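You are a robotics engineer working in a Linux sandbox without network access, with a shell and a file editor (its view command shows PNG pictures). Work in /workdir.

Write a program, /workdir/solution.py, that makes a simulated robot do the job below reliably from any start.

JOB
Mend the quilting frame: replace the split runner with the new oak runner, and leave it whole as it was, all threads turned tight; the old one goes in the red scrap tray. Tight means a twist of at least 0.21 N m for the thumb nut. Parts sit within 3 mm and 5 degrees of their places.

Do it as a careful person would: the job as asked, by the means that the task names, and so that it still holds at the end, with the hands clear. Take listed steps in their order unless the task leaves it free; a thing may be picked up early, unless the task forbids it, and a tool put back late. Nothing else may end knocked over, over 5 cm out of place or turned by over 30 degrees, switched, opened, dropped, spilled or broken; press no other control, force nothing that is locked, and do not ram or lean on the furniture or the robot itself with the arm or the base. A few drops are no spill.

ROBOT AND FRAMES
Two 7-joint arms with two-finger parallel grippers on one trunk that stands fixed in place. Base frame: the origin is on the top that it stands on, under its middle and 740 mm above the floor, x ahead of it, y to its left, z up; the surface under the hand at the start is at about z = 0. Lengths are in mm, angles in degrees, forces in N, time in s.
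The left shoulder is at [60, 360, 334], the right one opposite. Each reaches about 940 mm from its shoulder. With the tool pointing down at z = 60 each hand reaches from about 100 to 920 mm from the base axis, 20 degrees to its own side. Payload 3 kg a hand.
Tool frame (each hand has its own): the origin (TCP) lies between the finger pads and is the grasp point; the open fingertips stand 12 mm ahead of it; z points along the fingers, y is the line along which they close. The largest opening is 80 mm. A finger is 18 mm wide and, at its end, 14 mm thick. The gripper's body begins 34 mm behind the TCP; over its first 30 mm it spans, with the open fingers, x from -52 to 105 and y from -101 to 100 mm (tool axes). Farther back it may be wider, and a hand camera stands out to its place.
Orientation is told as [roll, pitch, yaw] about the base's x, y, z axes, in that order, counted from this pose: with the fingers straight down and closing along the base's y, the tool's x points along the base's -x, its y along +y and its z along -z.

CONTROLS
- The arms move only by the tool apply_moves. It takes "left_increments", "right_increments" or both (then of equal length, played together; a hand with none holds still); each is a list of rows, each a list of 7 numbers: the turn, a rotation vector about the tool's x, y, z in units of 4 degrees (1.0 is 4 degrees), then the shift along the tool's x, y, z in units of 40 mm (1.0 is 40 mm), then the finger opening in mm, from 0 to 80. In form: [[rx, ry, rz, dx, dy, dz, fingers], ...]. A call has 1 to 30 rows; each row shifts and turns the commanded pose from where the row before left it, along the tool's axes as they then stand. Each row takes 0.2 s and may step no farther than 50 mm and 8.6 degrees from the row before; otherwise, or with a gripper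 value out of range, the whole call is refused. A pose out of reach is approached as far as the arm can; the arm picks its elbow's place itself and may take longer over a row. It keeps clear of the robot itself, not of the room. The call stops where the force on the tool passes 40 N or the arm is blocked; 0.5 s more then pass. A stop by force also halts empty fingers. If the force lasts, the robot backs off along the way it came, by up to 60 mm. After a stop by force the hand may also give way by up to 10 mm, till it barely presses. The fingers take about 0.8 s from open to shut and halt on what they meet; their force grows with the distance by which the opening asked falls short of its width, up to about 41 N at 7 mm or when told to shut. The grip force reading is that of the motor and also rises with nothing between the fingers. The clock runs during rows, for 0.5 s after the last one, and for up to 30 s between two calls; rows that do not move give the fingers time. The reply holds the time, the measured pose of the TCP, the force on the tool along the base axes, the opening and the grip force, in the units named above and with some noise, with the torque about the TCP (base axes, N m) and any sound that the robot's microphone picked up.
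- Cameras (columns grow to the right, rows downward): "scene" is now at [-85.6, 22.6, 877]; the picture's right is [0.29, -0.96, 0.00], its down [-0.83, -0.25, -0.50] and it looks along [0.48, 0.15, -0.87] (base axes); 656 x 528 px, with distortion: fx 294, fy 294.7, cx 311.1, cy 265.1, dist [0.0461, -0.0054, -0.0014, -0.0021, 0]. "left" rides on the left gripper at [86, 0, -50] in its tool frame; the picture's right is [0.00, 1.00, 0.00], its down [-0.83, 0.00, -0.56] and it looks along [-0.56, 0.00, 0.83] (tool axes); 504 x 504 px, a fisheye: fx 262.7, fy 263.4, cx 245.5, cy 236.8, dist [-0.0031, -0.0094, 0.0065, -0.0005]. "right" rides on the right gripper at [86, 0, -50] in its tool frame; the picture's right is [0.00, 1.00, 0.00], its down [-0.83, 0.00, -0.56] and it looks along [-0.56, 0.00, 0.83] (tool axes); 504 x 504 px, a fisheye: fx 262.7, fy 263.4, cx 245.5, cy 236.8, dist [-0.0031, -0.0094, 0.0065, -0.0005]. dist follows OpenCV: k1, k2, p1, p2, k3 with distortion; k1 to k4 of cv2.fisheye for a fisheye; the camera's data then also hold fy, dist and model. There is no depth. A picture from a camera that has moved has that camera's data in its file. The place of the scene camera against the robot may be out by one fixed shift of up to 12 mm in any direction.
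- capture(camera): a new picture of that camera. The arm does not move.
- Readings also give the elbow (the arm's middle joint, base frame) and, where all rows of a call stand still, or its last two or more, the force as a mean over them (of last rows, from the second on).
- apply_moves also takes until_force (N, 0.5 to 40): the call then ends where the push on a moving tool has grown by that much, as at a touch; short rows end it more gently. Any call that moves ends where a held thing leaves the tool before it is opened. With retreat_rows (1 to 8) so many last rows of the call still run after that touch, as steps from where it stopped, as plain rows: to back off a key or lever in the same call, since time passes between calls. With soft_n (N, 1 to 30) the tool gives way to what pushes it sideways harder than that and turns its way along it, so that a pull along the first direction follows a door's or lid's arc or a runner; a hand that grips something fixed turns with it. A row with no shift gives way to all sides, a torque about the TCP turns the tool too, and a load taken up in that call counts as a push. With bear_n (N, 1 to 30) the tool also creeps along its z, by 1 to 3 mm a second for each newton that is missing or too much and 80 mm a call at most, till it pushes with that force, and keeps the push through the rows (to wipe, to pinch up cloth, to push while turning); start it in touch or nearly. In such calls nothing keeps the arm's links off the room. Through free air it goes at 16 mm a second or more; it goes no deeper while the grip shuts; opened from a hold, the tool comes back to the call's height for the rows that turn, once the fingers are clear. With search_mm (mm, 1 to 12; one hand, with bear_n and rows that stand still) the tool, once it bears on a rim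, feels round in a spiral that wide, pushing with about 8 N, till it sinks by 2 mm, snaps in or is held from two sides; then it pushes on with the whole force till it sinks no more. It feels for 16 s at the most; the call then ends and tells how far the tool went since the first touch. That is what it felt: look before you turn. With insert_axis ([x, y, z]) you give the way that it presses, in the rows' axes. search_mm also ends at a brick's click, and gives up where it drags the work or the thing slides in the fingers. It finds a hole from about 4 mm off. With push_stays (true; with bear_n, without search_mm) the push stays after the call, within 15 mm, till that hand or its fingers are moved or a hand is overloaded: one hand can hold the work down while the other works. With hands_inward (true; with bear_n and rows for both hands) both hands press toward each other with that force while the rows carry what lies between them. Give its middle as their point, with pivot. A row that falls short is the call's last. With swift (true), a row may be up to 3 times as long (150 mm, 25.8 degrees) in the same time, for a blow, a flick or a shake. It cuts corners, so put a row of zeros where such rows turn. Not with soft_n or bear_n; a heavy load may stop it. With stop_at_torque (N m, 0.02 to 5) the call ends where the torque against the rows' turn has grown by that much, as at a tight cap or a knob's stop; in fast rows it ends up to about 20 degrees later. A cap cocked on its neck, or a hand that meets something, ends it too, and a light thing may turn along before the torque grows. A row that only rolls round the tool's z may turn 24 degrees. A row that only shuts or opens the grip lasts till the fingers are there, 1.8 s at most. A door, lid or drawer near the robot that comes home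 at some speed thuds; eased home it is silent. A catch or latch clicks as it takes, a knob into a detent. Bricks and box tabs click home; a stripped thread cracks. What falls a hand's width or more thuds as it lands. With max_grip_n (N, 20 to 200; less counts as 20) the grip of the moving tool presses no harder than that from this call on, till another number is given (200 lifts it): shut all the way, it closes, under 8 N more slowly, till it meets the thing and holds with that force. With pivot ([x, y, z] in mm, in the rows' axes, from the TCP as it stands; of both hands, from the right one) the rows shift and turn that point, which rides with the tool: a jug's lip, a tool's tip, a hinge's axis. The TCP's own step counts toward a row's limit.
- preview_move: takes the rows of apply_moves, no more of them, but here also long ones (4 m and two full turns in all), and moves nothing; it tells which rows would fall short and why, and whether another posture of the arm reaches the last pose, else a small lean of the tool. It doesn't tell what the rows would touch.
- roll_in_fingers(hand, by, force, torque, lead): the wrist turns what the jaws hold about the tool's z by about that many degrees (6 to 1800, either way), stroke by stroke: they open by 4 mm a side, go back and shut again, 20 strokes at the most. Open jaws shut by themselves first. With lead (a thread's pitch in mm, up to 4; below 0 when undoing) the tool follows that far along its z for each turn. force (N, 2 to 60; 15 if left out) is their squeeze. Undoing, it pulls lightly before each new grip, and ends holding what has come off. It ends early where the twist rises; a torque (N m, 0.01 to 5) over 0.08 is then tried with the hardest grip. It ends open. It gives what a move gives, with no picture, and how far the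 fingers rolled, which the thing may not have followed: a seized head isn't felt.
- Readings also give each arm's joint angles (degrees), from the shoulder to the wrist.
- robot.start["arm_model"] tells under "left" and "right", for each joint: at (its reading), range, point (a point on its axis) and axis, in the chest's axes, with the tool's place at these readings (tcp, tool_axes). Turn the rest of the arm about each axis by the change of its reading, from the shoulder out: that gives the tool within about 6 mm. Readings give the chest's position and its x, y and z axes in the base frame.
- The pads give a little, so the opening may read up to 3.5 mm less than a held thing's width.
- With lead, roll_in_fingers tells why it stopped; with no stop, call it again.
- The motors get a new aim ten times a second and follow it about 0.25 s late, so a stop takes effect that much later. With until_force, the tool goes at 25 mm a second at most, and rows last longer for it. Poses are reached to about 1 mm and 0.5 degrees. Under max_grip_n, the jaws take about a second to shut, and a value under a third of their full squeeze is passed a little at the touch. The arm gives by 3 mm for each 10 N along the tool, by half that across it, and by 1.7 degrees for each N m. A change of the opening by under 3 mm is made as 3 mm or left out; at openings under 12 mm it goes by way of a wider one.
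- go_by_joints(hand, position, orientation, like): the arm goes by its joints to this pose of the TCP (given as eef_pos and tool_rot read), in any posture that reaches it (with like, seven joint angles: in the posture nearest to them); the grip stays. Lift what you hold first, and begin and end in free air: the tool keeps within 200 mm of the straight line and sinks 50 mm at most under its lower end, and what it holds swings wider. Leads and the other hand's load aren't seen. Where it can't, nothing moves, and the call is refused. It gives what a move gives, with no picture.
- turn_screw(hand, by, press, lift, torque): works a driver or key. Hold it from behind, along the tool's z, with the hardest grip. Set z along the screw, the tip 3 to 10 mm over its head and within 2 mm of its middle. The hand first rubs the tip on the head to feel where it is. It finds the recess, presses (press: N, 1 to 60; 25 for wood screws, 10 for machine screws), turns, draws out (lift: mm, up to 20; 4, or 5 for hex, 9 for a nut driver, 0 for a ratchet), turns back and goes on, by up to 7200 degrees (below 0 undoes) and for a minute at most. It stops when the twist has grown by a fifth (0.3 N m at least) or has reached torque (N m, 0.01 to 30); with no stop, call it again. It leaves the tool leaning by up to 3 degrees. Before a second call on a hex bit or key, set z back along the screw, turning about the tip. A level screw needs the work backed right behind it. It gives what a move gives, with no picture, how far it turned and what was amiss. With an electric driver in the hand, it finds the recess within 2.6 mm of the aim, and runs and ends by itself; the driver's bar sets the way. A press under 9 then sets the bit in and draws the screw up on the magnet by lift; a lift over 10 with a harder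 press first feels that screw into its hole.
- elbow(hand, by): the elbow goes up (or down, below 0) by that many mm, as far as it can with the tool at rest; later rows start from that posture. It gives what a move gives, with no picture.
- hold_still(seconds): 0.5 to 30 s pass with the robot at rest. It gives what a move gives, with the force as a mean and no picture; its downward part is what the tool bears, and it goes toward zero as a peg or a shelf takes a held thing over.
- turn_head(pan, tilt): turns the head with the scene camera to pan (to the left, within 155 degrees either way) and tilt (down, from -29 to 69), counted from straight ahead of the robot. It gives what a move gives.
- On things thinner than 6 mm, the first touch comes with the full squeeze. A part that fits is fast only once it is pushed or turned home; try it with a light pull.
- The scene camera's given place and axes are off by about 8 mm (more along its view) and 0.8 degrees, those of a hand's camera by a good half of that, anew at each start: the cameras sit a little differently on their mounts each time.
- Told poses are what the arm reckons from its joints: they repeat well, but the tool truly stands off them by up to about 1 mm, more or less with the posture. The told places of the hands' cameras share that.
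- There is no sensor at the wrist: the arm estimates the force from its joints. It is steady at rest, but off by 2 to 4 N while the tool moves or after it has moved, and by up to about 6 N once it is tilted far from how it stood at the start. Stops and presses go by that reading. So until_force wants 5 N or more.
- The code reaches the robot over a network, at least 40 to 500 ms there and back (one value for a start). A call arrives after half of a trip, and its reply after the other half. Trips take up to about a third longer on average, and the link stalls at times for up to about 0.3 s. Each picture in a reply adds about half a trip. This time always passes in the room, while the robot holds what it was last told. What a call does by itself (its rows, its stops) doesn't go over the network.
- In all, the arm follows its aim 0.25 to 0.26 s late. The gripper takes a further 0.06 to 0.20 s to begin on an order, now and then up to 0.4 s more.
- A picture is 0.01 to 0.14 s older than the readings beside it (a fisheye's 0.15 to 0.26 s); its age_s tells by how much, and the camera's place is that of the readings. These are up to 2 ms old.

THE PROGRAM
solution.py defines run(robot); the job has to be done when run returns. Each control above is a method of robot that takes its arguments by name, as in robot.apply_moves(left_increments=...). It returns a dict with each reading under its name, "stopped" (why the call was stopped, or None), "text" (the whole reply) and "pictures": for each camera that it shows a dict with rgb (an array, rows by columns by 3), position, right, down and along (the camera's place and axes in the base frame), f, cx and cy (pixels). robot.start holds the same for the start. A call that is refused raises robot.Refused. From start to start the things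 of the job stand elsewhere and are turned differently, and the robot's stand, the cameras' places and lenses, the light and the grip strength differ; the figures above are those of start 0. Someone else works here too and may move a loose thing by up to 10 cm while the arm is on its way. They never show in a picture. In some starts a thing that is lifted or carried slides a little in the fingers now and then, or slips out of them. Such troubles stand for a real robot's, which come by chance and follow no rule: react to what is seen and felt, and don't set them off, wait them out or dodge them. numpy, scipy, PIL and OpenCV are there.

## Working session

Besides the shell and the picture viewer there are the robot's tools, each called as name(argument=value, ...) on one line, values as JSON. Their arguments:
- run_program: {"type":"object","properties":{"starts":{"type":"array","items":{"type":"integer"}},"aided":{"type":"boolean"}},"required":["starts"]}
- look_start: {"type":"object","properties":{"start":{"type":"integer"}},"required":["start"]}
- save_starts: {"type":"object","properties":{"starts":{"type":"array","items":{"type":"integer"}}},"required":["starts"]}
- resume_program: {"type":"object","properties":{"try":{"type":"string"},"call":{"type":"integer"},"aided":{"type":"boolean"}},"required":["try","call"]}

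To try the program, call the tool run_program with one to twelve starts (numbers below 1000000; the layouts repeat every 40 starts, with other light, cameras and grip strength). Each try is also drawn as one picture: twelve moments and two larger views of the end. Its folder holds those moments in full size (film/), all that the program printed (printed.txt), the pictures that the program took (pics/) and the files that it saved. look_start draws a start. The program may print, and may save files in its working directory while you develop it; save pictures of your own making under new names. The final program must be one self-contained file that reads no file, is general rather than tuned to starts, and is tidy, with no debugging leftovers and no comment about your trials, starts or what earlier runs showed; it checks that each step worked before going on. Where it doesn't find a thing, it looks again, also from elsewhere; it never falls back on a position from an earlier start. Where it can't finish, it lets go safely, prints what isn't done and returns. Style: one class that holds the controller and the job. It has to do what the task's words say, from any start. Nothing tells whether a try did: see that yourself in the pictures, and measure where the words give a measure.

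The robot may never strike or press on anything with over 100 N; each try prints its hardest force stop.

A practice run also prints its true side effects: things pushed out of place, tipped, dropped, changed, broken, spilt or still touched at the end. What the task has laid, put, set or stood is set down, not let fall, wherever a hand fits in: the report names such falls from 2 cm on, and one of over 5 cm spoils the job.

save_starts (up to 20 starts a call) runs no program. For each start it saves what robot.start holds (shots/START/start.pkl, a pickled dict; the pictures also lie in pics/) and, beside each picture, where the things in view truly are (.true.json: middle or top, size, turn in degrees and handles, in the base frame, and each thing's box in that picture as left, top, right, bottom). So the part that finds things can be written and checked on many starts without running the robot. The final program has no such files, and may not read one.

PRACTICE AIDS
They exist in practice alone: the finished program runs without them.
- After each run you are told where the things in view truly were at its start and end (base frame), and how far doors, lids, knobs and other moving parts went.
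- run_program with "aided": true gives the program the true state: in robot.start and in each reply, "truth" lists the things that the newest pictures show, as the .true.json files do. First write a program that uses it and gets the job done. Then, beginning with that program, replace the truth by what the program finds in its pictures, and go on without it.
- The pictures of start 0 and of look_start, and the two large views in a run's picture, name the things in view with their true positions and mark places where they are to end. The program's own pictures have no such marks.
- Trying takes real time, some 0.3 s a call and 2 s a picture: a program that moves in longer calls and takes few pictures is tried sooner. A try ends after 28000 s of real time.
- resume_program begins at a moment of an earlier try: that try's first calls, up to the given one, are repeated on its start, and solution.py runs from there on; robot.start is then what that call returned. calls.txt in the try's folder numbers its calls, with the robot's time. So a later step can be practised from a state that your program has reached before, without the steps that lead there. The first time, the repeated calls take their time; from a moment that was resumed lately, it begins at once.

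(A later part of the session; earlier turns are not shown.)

View /workdir/dev/0_plan.png

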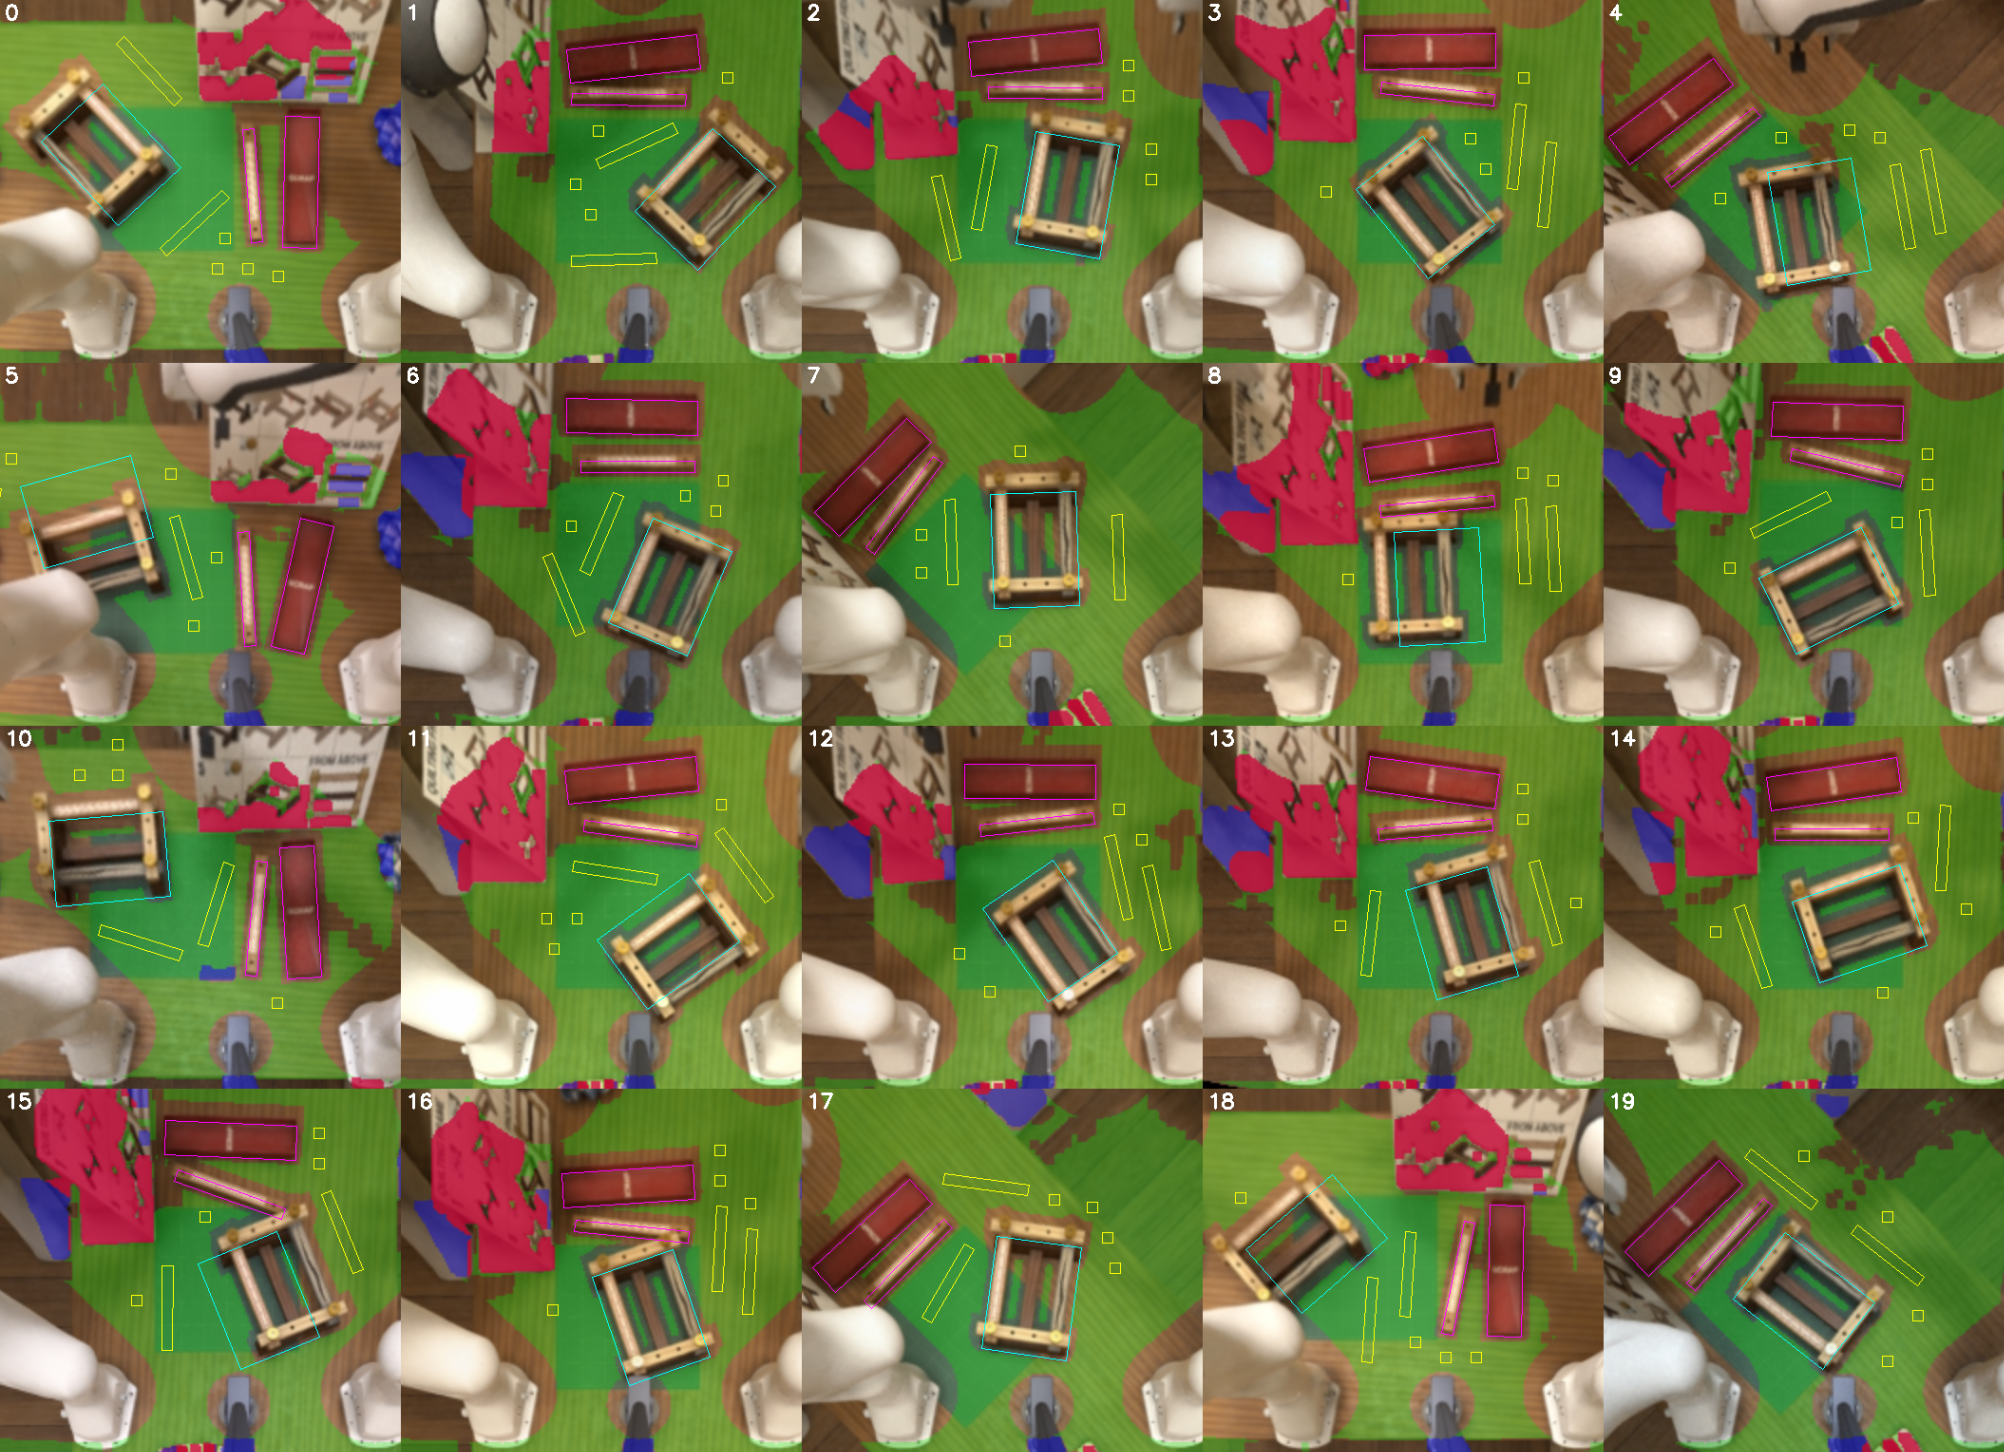

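```bash
cd /workdir/dev && cat build.sh && ./build.sh && wc -l ../solution.py src/*.py && cat src/a_vision.py
```

```text
#!/bin/bash
cd /workdir/dev
if [ "$1" = final ]; then cat src/a_vision.py src/b_job.py > ../solution.py; else cat src/a_vision.py src/b_job.py src/c_debug.py > ../solution.py; fi
python3 -m py_compile ../solution.py && rm -rf ../__pycache__ && wc -l ../solution.py
1327 ../solution.py
  1327 ../solution.py
   361 src/a_vision.py
   903 src/b_job.py
    63 src/c_debug.py
  2654 total
"""Mends the quilting frame: exchanges its split runner for the new oak one.

Lengths are in mm and angles in degrees. A pose is a 4 x 4 matrix. A part's origin is the middle
of its underside, with x along its length. A hand's origin is the TCP, with z up the wrist, y along
the closing line of the fingers and the camera on the side of -x.
"""
from itertools import product
from types import SimpleNamespace

import cv2
import numpy as np
from scipy.spatial.transform import Rotation

SIDES = (1, -1)
STUD_X, STUD_Y = 125.0, 78.0
FOOT_TOP, RUNNER_TOP, STRETCHER_TOP, STUD_TOP = 50.0, 68.0, 82.0, 96.0


# ---------------------------------------------------------------- poses

def pose(x=0.0, y=0.0, z=0.0, yaw=0.0, pitch=0.0, roll=0.0):
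    matrix = np.eye(4)
    matrix[:3, :3] = Rotation.from_euler('xyz', [roll, pitch, yaw], degrees=True).as_matrix()
    matrix[:3, 3] = x, y, z
    return matrix


def nudge(change):
    """The pose of a shift and a rotation vector, given as six numbers."""
    matrix = np.eye(4)
    matrix[:3, :3] = cv2.Rodrigues(np.radians(np.asarray(change[3:6], float)))[0]
    matrix[:3, 3] = change[:3]
    return matrix


def difference(first, second):
    """The six numbers of the nudge that takes the first pose to the second."""
    step = np.linalg.inv(first) @ second
    return np.r_[step[:3, 3], Rotation.from_matrix(step[:3, :3]).as_rotvec(degrees=True)]


def carry(matrix, points):
    return np.asarray(points, float) @ matrix[:3, :3].T + matrix[:3, 3]


def heading(matrix):
    return np.degrees(np.arctan2(matrix[1, 0], matrix[0, 0]))


def wrap(angle, period=360.0):
    return (angle + period / 2) % period - period / 2


def unit(vectors):
    return vectors / (np.linalg.norm(vectors, axis=-1, keepdims=True) + 1e-9)


# ---------------------------------------------------------------- shapes
# An edge sample is a row: point (0:3), tangent (3:6), direction across the edge (6:9), whether
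# that side is known to be the brighter one (9), distance to the next like edge (10), weight (11).

def line(start, end, across, bright=0, grain=14.0, weight=1.0):
    start, end = np.array(start, float), np.array(end, float)
    count = max(3, int(np.linalg.norm(end - start) / 5))
    points = start + np.outer((np.arange(count) + 0.5) / count, end - start)
    return np.c_[points, np.tile([*unit(end - start), *across, bright, grain, weight], (count, 1))]


def ring(x, y, z, radius, bright=0, weight=1.0, count=14):
    angle = np.arange(count) * 2 * np.pi / count
    out = np.c_[np.cos(angle), np.sin(angle), np.zeros(count)]
    return np.c_[[x, y, z] + radius * out, np.cross([0, 0, 1], out), out,
                 np.tile([bright, 2 * radius, weight], (count, 1))]


def rectangle(half_x, half_y, z, x=0.0, **style):
    sides = [line([x - half_x, s * half_y, z], [x + half_x, s * half_y, z], [0, -s, 0], **style) for s in SIDES]
    ends = [line([x + s * half_x, -half_y, z], [x + s * half_x, half_y, z], [-s, 0, 0], **style) for s in SIDES]
    return np.vstack(sides + ends)


def solid(half_x, half_y, bottom, top, x=0.0, y=0.0, round_=False):
    """An upright box or cylinder."""
    return SimpleNamespace(middle=np.array([x, y, (bottom + top) / 2]), round=round_,
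                           half=np.array([half_x, half_y, (top - bottom) / 2]))


def shape(edges, solids):
    return SimpleNamespace(edges=np.vstack(edges), solids=solids, half=solids[0].half, height=2 * solids[0].half[2])


def runner_shape(whole):
    edges = [rectangle(150, 15, 18, weight=0.4), rectangle(150, 15, 0, weight=0.2),
             rectangle(100, 10, 18.2, bright=1, grain=10.0)]
    edges += [ring(s * STUD_X, 0, 18, 4.8, bright=1) for s in SIDES]
    edges += [line([-98, s * (6 + t), 18.2], [98, s * (6 + t), 18.2], [0, s * t, 0], 1, 2.0, 0.4)
              for s in SIDES for t in SIDES]
    if whole:
        edges += [ring(30.67 * k, 0, 18.2, 1.7, bright=1, weight=0.6, count=8) for k in range(-3, 4)]
    return shape(edges, [solid(150, 15, 0, 18)])


def stand_shape():
    edges = [line([-107, s * 14.7, 28], [107, s * 14.7, 28], [0, s, 0], weight=0.5) for s in SIDES]
    solids = [solid(107, 14.7, 10, 28)]
    for s in SIDES:
        edges.append(rectangle(17.5, 112, 0, s * STUD_X, weight=0.3))
        edges += [line([s * x, -96, FOOT_TOP], [s * x, 96, FOOT_TOP], [1, 0, 0], weight=0.5) for x in (107.5, 142.5)]
        solids += [solid(17.5, 96, 0, FOOT_TOP, s * STUD_X), solid(17.5, 112, 0, 36, s * STUD_X)]
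        for t in SIDES:
            edges.append(ring(s * STUD_X, t * STUD_Y, STUD_TOP - 0.5, 3.5, weight=1.5, count=10))
            solids.append(solid(4, 4, FOOT_TOP, STUD_TOP - 1, s * STUD_X, t * STUD_Y, True))
    return shape(edges, solids)


STAND = stand_shape()
RUNNER = runner_shape(True)
SPLIT_RUNNER = runner_shape(False)
STRETCHER = shape([rectangle(112, 14, 14, bright=1), rectangle(112, 14, 0, weight=0.3)]
                  + [ring(x, 0, 14, 4.7, bright=1, weight=1.5) for x in (-78, -26, 26, 78)], [solid(112, 14, 0, 14)])
NUT = shape([ring(0, 0, 16, 13.7, count=24), ring(0, 0, 16, 4.3, bright=1)], [solid(13.7, 13.7, 0, 16, round_=True)])
TRAY = shape([rectangle(172.5, 45, 22), rectangle(172.5, 45, 0, weight=0.5)], [solid(172.5, 45, 0, 22)])


def hand_solids(opening):
    """What of a hand stands in its own camera's view."""
    solids = [solid(44, 105, 33, 100, 8)]
    for s in SIDES:
        solids += [solid(12, 12, -14, 14, 0, s * (opening / 2 + 10)), solid(14, 24, 8, 40, 0, s * (opening / 2 + 26))]
    return solids


# ---------------------------------------------------------------- pictures

def project(view, points, camera=None):
    camera = view.camera if camera is None else camera
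    x, y, z = np.moveaxis((points - camera[:3, 3]) @ camera[:3, :3], -1, 0)
    lens = view.lens
    k = lens['dist']
    if lens['model'] == 'fisheye':
        radius = np.hypot(x, y) + 1e-9
        angle = np.arctan2(radius, z)
        scale = angle * np.polyval([k[3], k[2], k[1], k[0], 1], angle ** 2) / radius
        u, v = x * scale, y * scale
    else:
        a, b = x / np.maximum(z, 1.0), y / np.maximum(z, 1.0)
        r2 = np.minimum(a * a + b * b, 3.0)
        scale = np.polyval([k[4], k[1], k[0], 1], r2)
        u = a * scale + 2 * k[2] * a * b + k[3] * (r2 + 2 * a * a)
        v = b * scale + 2 * k[3] * a * b + k[2] * (r2 + 2 * b * b)
    return np.stack([lens['f'] * u + lens['cx'], lens['fy'] * v + lens['cy']], -1)


def view_of(picture, correction):
    told = np.eye(4)
    told[:3] = np.c_[picture['right'], picture['down'], picture['along'], picture['position']]
    image = cv2.GaussianBlur(picture['rgb'].astype(np.float32), (0, 0), 0.6)
    usable = np.zeros(image.shape[:2], np.uint8)
    usable[3:-3, 3:-3] = 1
    if picture['model'] == 'fisheye':
        v, u = np.indices(usable.shape)
        usable[np.hypot(u - picture['cx'], v - picture['cy']) > 1.08 * picture['f']] = 0
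    return SimpleNamespace(lens=picture, image=image, usable=usable, told=told, camera=told @ nudge(correction),
                           blocks=[])


def sample(image, pixels, mode=cv2.INTER_LINEAR):
    return cv2.remap(image, pixels.astype(np.float32), None, mode)


def hidden(eye, points, matrix, solids, margin):
    """Which points have one of the solids between them and the eye."""
    inverse = np.linalg.inv(matrix)
    local = carry(inverse, points)
    ray = carry(inverse, eye) - local
    ray[np.abs(ray) < 1e-6] = 1e-6
    blocked = np.zeros(len(points), bool)
    for body in solids:
        start, half = local - body.middle, body.half + margin
        first, second = (-half - start) / ray, (half - start) / ray
        enter = np.minimum(first, second).max(1).clip(0)
        leave = np.maximum(first, second).min(1).clip(None, 1)
        hit = enter < leave
        if body.round:
            nearest = np.clip(-(start * ray)[:, :2].sum(1) / (ray[:, :2] ** 2).sum(1), enter, leave)
            hit &= np.linalg.norm((start + nearest[:, None] * ray)[:, :2], axis=1) < half[0]
        blocked |= hit
    return blocked


def outline(form, eye):
    """A shape's edges, with the flanks of its cylinders as seen from the eye."""
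    edges = [form.edges]
    for body in form.solids:
        if body.round:
            side = unit(np.cross(eye - body.middle, [0, 0, 1]))
            reach = [0, 0, body.half[2] - 1]
            for s in SIDES:
                flank = body.middle + s * body.half[0] * side
                edges += [line(flank - reach, flank + reach, s * side, 0, 2 * body.half[0], 1.5)]
    return np.vstack(edges)


def moved(matrix, edges):
    return np.c_[carry(matrix, edges[:, :3]), edges[:, 3:6] @ matrix[:3, :3].T,
                 edges[:, 6:9] @ matrix[:3, :3].T, edges[:, 9:]]


def seen_edges(view, model, where):
    """The edges of a model, a list of (shape, pose), that the view can show; in the model's axes."""
    eye = view.camera[:3, 3]
    placed = [(form, where @ seat) for form, seat in model]
    found = []
    for index, (form, matrix) in enumerate(placed):
        edges = outline(form, carry(np.linalg.inv(matrix), eye))
        points = carry(matrix, edges[:, :3])
        blocked = sample(view.usable, project(view, points)[None], cv2.INTER_NEAREST)[0] == 0
        for other, (other_form, other_matrix) in enumerate(placed):
            blocked |= hidden(eye, points, other_matrix, other_form.solids, -0.3 if other == index else 0.8)
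        for solids, other_matrix in view.blocks:
            blocked |= hidden(eye, points, other_matrix, solids, 0.8)
        found.append(moved(model[index][1], edges[~blocked]))
    return np.vstack(found)


def match(view, model, where, reach):
    """Looks across each edge, up to reach away, for where the picture has it."""
    edges = seen_edges(view, model, where)
    world = moved(where, edges)
    pixels = project(view, world[:, :3])
    tangent = unit(project(view, world[:, :3] + 0.2 * world[:, 3:6]) - pixels)
    normal = tangent[:, ::-1] * [1, -1]
    across = ((project(view, world[:, :3] + 0.2 * world[:, 6:9]) - pixels) * normal).sum(1) / 0.2
    normal *= np.sign(across)[:, None]
    scale = view.lens['f'] / np.linalg.norm(world[:, :3] - view.camera[:3, 3], axis=1)
    window = np.clip(reach * scale, 1.5, 14.0)
    keep = np.abs(across) * edges[:, 10] > np.maximum(2.2, 1.2 * window)
    edges, pixels, tangent, normal, window = (a[keep] for a in (edges, pixels, tangent, normal, window))
    found = SimpleNamespace(view=view, points=edges[:, :3], normal=normal, pixels=pixels, window=window,
                            due=edges[:, 11], weight=edges[:, 11])
    if not keep.any():
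        return found
    steps = np.arange(-2 * int(window.max() + 2), 2 * int(window.max() + 2) + 1) / 2
    track = pixels[:, None] + steps[:, None] * normal[:, None]
    spread = np.clip(edges[:, 10] * scale[keep] / 12, 0.3, 1.5)[:, None, None] * tangent[:, None]
    profile = sum(sample(view.image, track + k * spread, cv2.INTER_CUBIC) for k in (-1, 0, 1)) / 3
    slope, steps = profile[:, 2:] - profile[:, :-2], steps[1:-1]
    strength = np.where(edges[:, 9:10] > 0, slope.mean(2).clip(0), np.sqrt((slope ** 2).mean(2)))
    peak = (strength[:, 1:-1] >= strength[:, :-2]) & (strength[:, 1:-1] > strength[:, 2:])
    contrast = strength / (profile[:, 1:-1].mean(2) + 25)
    nearness = (1 - (steps[1:-1] / (window[:, None] + 0.75)) ** 2).clip(0)
    merit = peak * np.sqrt(contrast[:, 1:-1]) * nearness
    rows, best = np.arange(len(edges)), merit.argmax(1) + 1
    before, at, after = (strength[rows, best + k] for k in (-1, 0, 1))
    offset = steps[best] + 0.25 * np.clip((after - before) / (2 * at - before - after + 1e-6), -1, 1)
    found.pixels = pixels + offset[:, None] * normal
    found.weight = edges[:, 11] * (merit.max(1) > 0) * np.clip((contrast[rows, best] - 0.015) / 0.06, 0, 1)
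    return found


def solve(matches, where, prior, spread, correction=None):
    """Robust least squares for the pose that the matches show, and for the camera's correction if given."""
    def misfit(values):
        matrix = where @ nudge(values)
        cameras = [m.view.camera if correction is None else m.view.told @ nudge(values[6:]) for m in matches]
        return np.concatenate([((project(m.view, carry(matrix, m.points), camera) - m.pixels) * m.normal).sum(1)
                               for m, camera in zip(matches, cameras)])

    weight, due, window = (np.concatenate([getattr(m, key) for m in matches]) for key in ('weight', 'due', 'window'))
    values = np.zeros(6) if correction is None else np.r_[np.zeros(6), correction]
    bias = np.r_[difference(prior, where), np.zeros(len(values) - 6)]
    stiffness = 1 / np.r_[spread, [6, 6, 6, 1, 1, 1]][:len(values)] ** 2
    errors = misfit(values)
    jacobian = np.array([(misfit(values + 0.01 * e) - errors) / 0.01 for e in np.eye(len(values))]).T
    for tolerance in (2.0, 1.0, 0.5, 0.3, 0.2, 0.2):
        trust = weight / (1 + (errors / (tolerance * window)) ** 2)
        normal_matrix = (jacobian.T * trust) @ jacobian + np.diag(stiffness)
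        values = values - np.linalg.solve(normal_matrix, jacobian.T @ (trust * errors) + stiffness * (bias + values))
        errors = misfit(values)
    agreeing = (weight / (1 + (errors / 0.9) ** 4)).sum()
    return SimpleNamespace(pose=where @ nudge(values), correction=values[6:], score=agreeing / (due.sum() + 3),
                           support=agreeing, doubt=np.sqrt(np.diag(np.linalg.inv(normal_matrix))))


def fit(views, model, start, spread, reaches=(4, 4, 2, 2, 1, 1), prior=None):
    """Draws a model's pose onto the edges in the views; spread is how far each of its six numbers may go."""
    result = SimpleNamespace(pose=start)
    for reach in reaches:
        matches = [match(view, model, result.pose, reach) for view in views]
        result = solve(matches, result.pose, start if prior is None else prior, spread)
    return result


def plan_view(view, middle, half, cell, z):
    """The picture as seen from straight above at height z, rows along y and columns along x; and where it is known."""
    axis = np.arange(-half, half + 1) * cell
    points = np.stack([*np.meshgrid(middle[0] + axis, middle[1] + axis), np.full((len(axis),) * 2, float(z))], -1)
    pixels = project(view, points)
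    known = sample(view.usable, pixels, cv2.INTER_NEAREST) > 0
    for solids, matrix in view.blocks:
        coarse = points[::4, ::4]
        blocked = hidden(view.camera[:3, 3], coarse.reshape(-1, 3), matrix, solids, 1.0).reshape(coarse.shape[:2])
        known &= ~np.kron(blocked, np.ones((4, 4), bool))[:len(axis), :len(axis)]
    scale = view.lens['f'] / np.linalg.norm(view.camera[:3, 3] - [*middle[:2], z])
    image = cv2.GaussianBlur(view.image, (0, 0), max(0.1, 0.4 * cell * scale - 0.3))
    return sample(image, pixels), known


def edge_channels(image, known):
    """Per cell, the way in which it gets brighter, and the doubled angle of its colour edge."""
    level = np.log(cv2.GaussianBlur(image, (0, 0), 0.7) + 25)
    dx, dy = cv2.Sobel(level, cv2.CV_32F, 1, 0) / 8, cv2.Sobel(level, cv2.CV_32F, 0, 1) / 8
    bright = np.dstack([dx.mean(2), dy.mean(2)])
    bright /= np.sqrt((bright ** 2).sum(2, keepdims=True) + 0.07 ** 2)
    doubled = np.dstack([(dx * dx - dy * dy).mean(2), (2 * dx * dy).mean(2)])
    doubled /= (dx * dx + dy * dy).mean(2, keepdims=True) + 0.05 ** 2
    return np.dstack([bright, doubled]) * known[..., None]


def search(view, model, middle, radius, yaws, cell, count=3):
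    """The likeliest level poses of a model within radius of middle, at middle's height."""
    overhead = []
    for form, seat in model:
        edges = moved(seat, form.edges)
        edges = edges[(edges[:, 10] >= 1.5 * cell) & (edges[:, 11] >= 0.4)]
        for other_form, other_seat in model:
            edges = edges[~hidden(np.array([0, 0, 1e5]), edges[:, :3], other_seat, other_form.solids, -0.3)]
        overhead.append(edges)
    edges = np.vstack(overhead)
    border, half = int(np.linalg.norm(edges[:, :2], axis=1).max() / cell + 2), int(radius / cell)
    levels, level_of = np.unique(edges[:, 2].round(), return_inverse=True)
    channels = [edge_channels(*plan_view(view, middle, half + border, cell, middle[2] + z)) for z in levels]
    size = cv2.getOptimalDFTSize(2 * (half + border) + 1)
    padding = ((0, size - len(channels[0])),) * 2
    spectra = {(level, k): cv2.dft(np.pad(channels[level][..., k].astype(np.float32), padding))
               for level in range(len(levels)) for k in range(4)}
    best = np.full((2 * half + 1,) * 2, -np.inf)
    best_yaw = np.zeros_like(best)
    for yaw in yaws:
        turned = moved(pose(yaw=yaw), edges)
        column, row = (np.round(turned[:, :2] / cell).astype(int) + border).T
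        nx, ny, signed = turned[:, 6], turned[:, 7], turned[:, 9]
        wanted = np.c_[nx * signed, ny * signed, (nx * nx - ny * ny) * (1 - signed), 2 * nx * ny * (1 - signed)]
        total = np.zeros((size, size), np.float32)
        for (level, k), spectrum in spectra.items():
            amount = wanted[:, k] * turned[:, 11] * (level_of == level)
            if amount.any():
                kernel = np.zeros((size, size), np.float32)
                np.add.at(kernel, (row, column), amount)
                total += cv2.mulSpectrums(spectrum, cv2.dft(kernel), 0, conjB=True)
        score = cv2.idft(total, flags=cv2.DFT_REAL_OUTPUT | cv2.DFT_SCALE)[:len(best), :len(best)]
        best_yaw[score > best] = yaw
        best = np.maximum(best, score)
    found = []
    rows, columns = np.indices(best.shape)
    for _ in range(count):
        row, column = np.unravel_index(best.argmax(), best.shape)
        found.append(pose(middle[0] + (column - half) * cell, middle[1] + (row - half) * cell, middle[2],
                          best_yaw[row, column]))
        best[np.hypot(rows - row, columns - column) * cell < 15] = -np.inf
    return found
```

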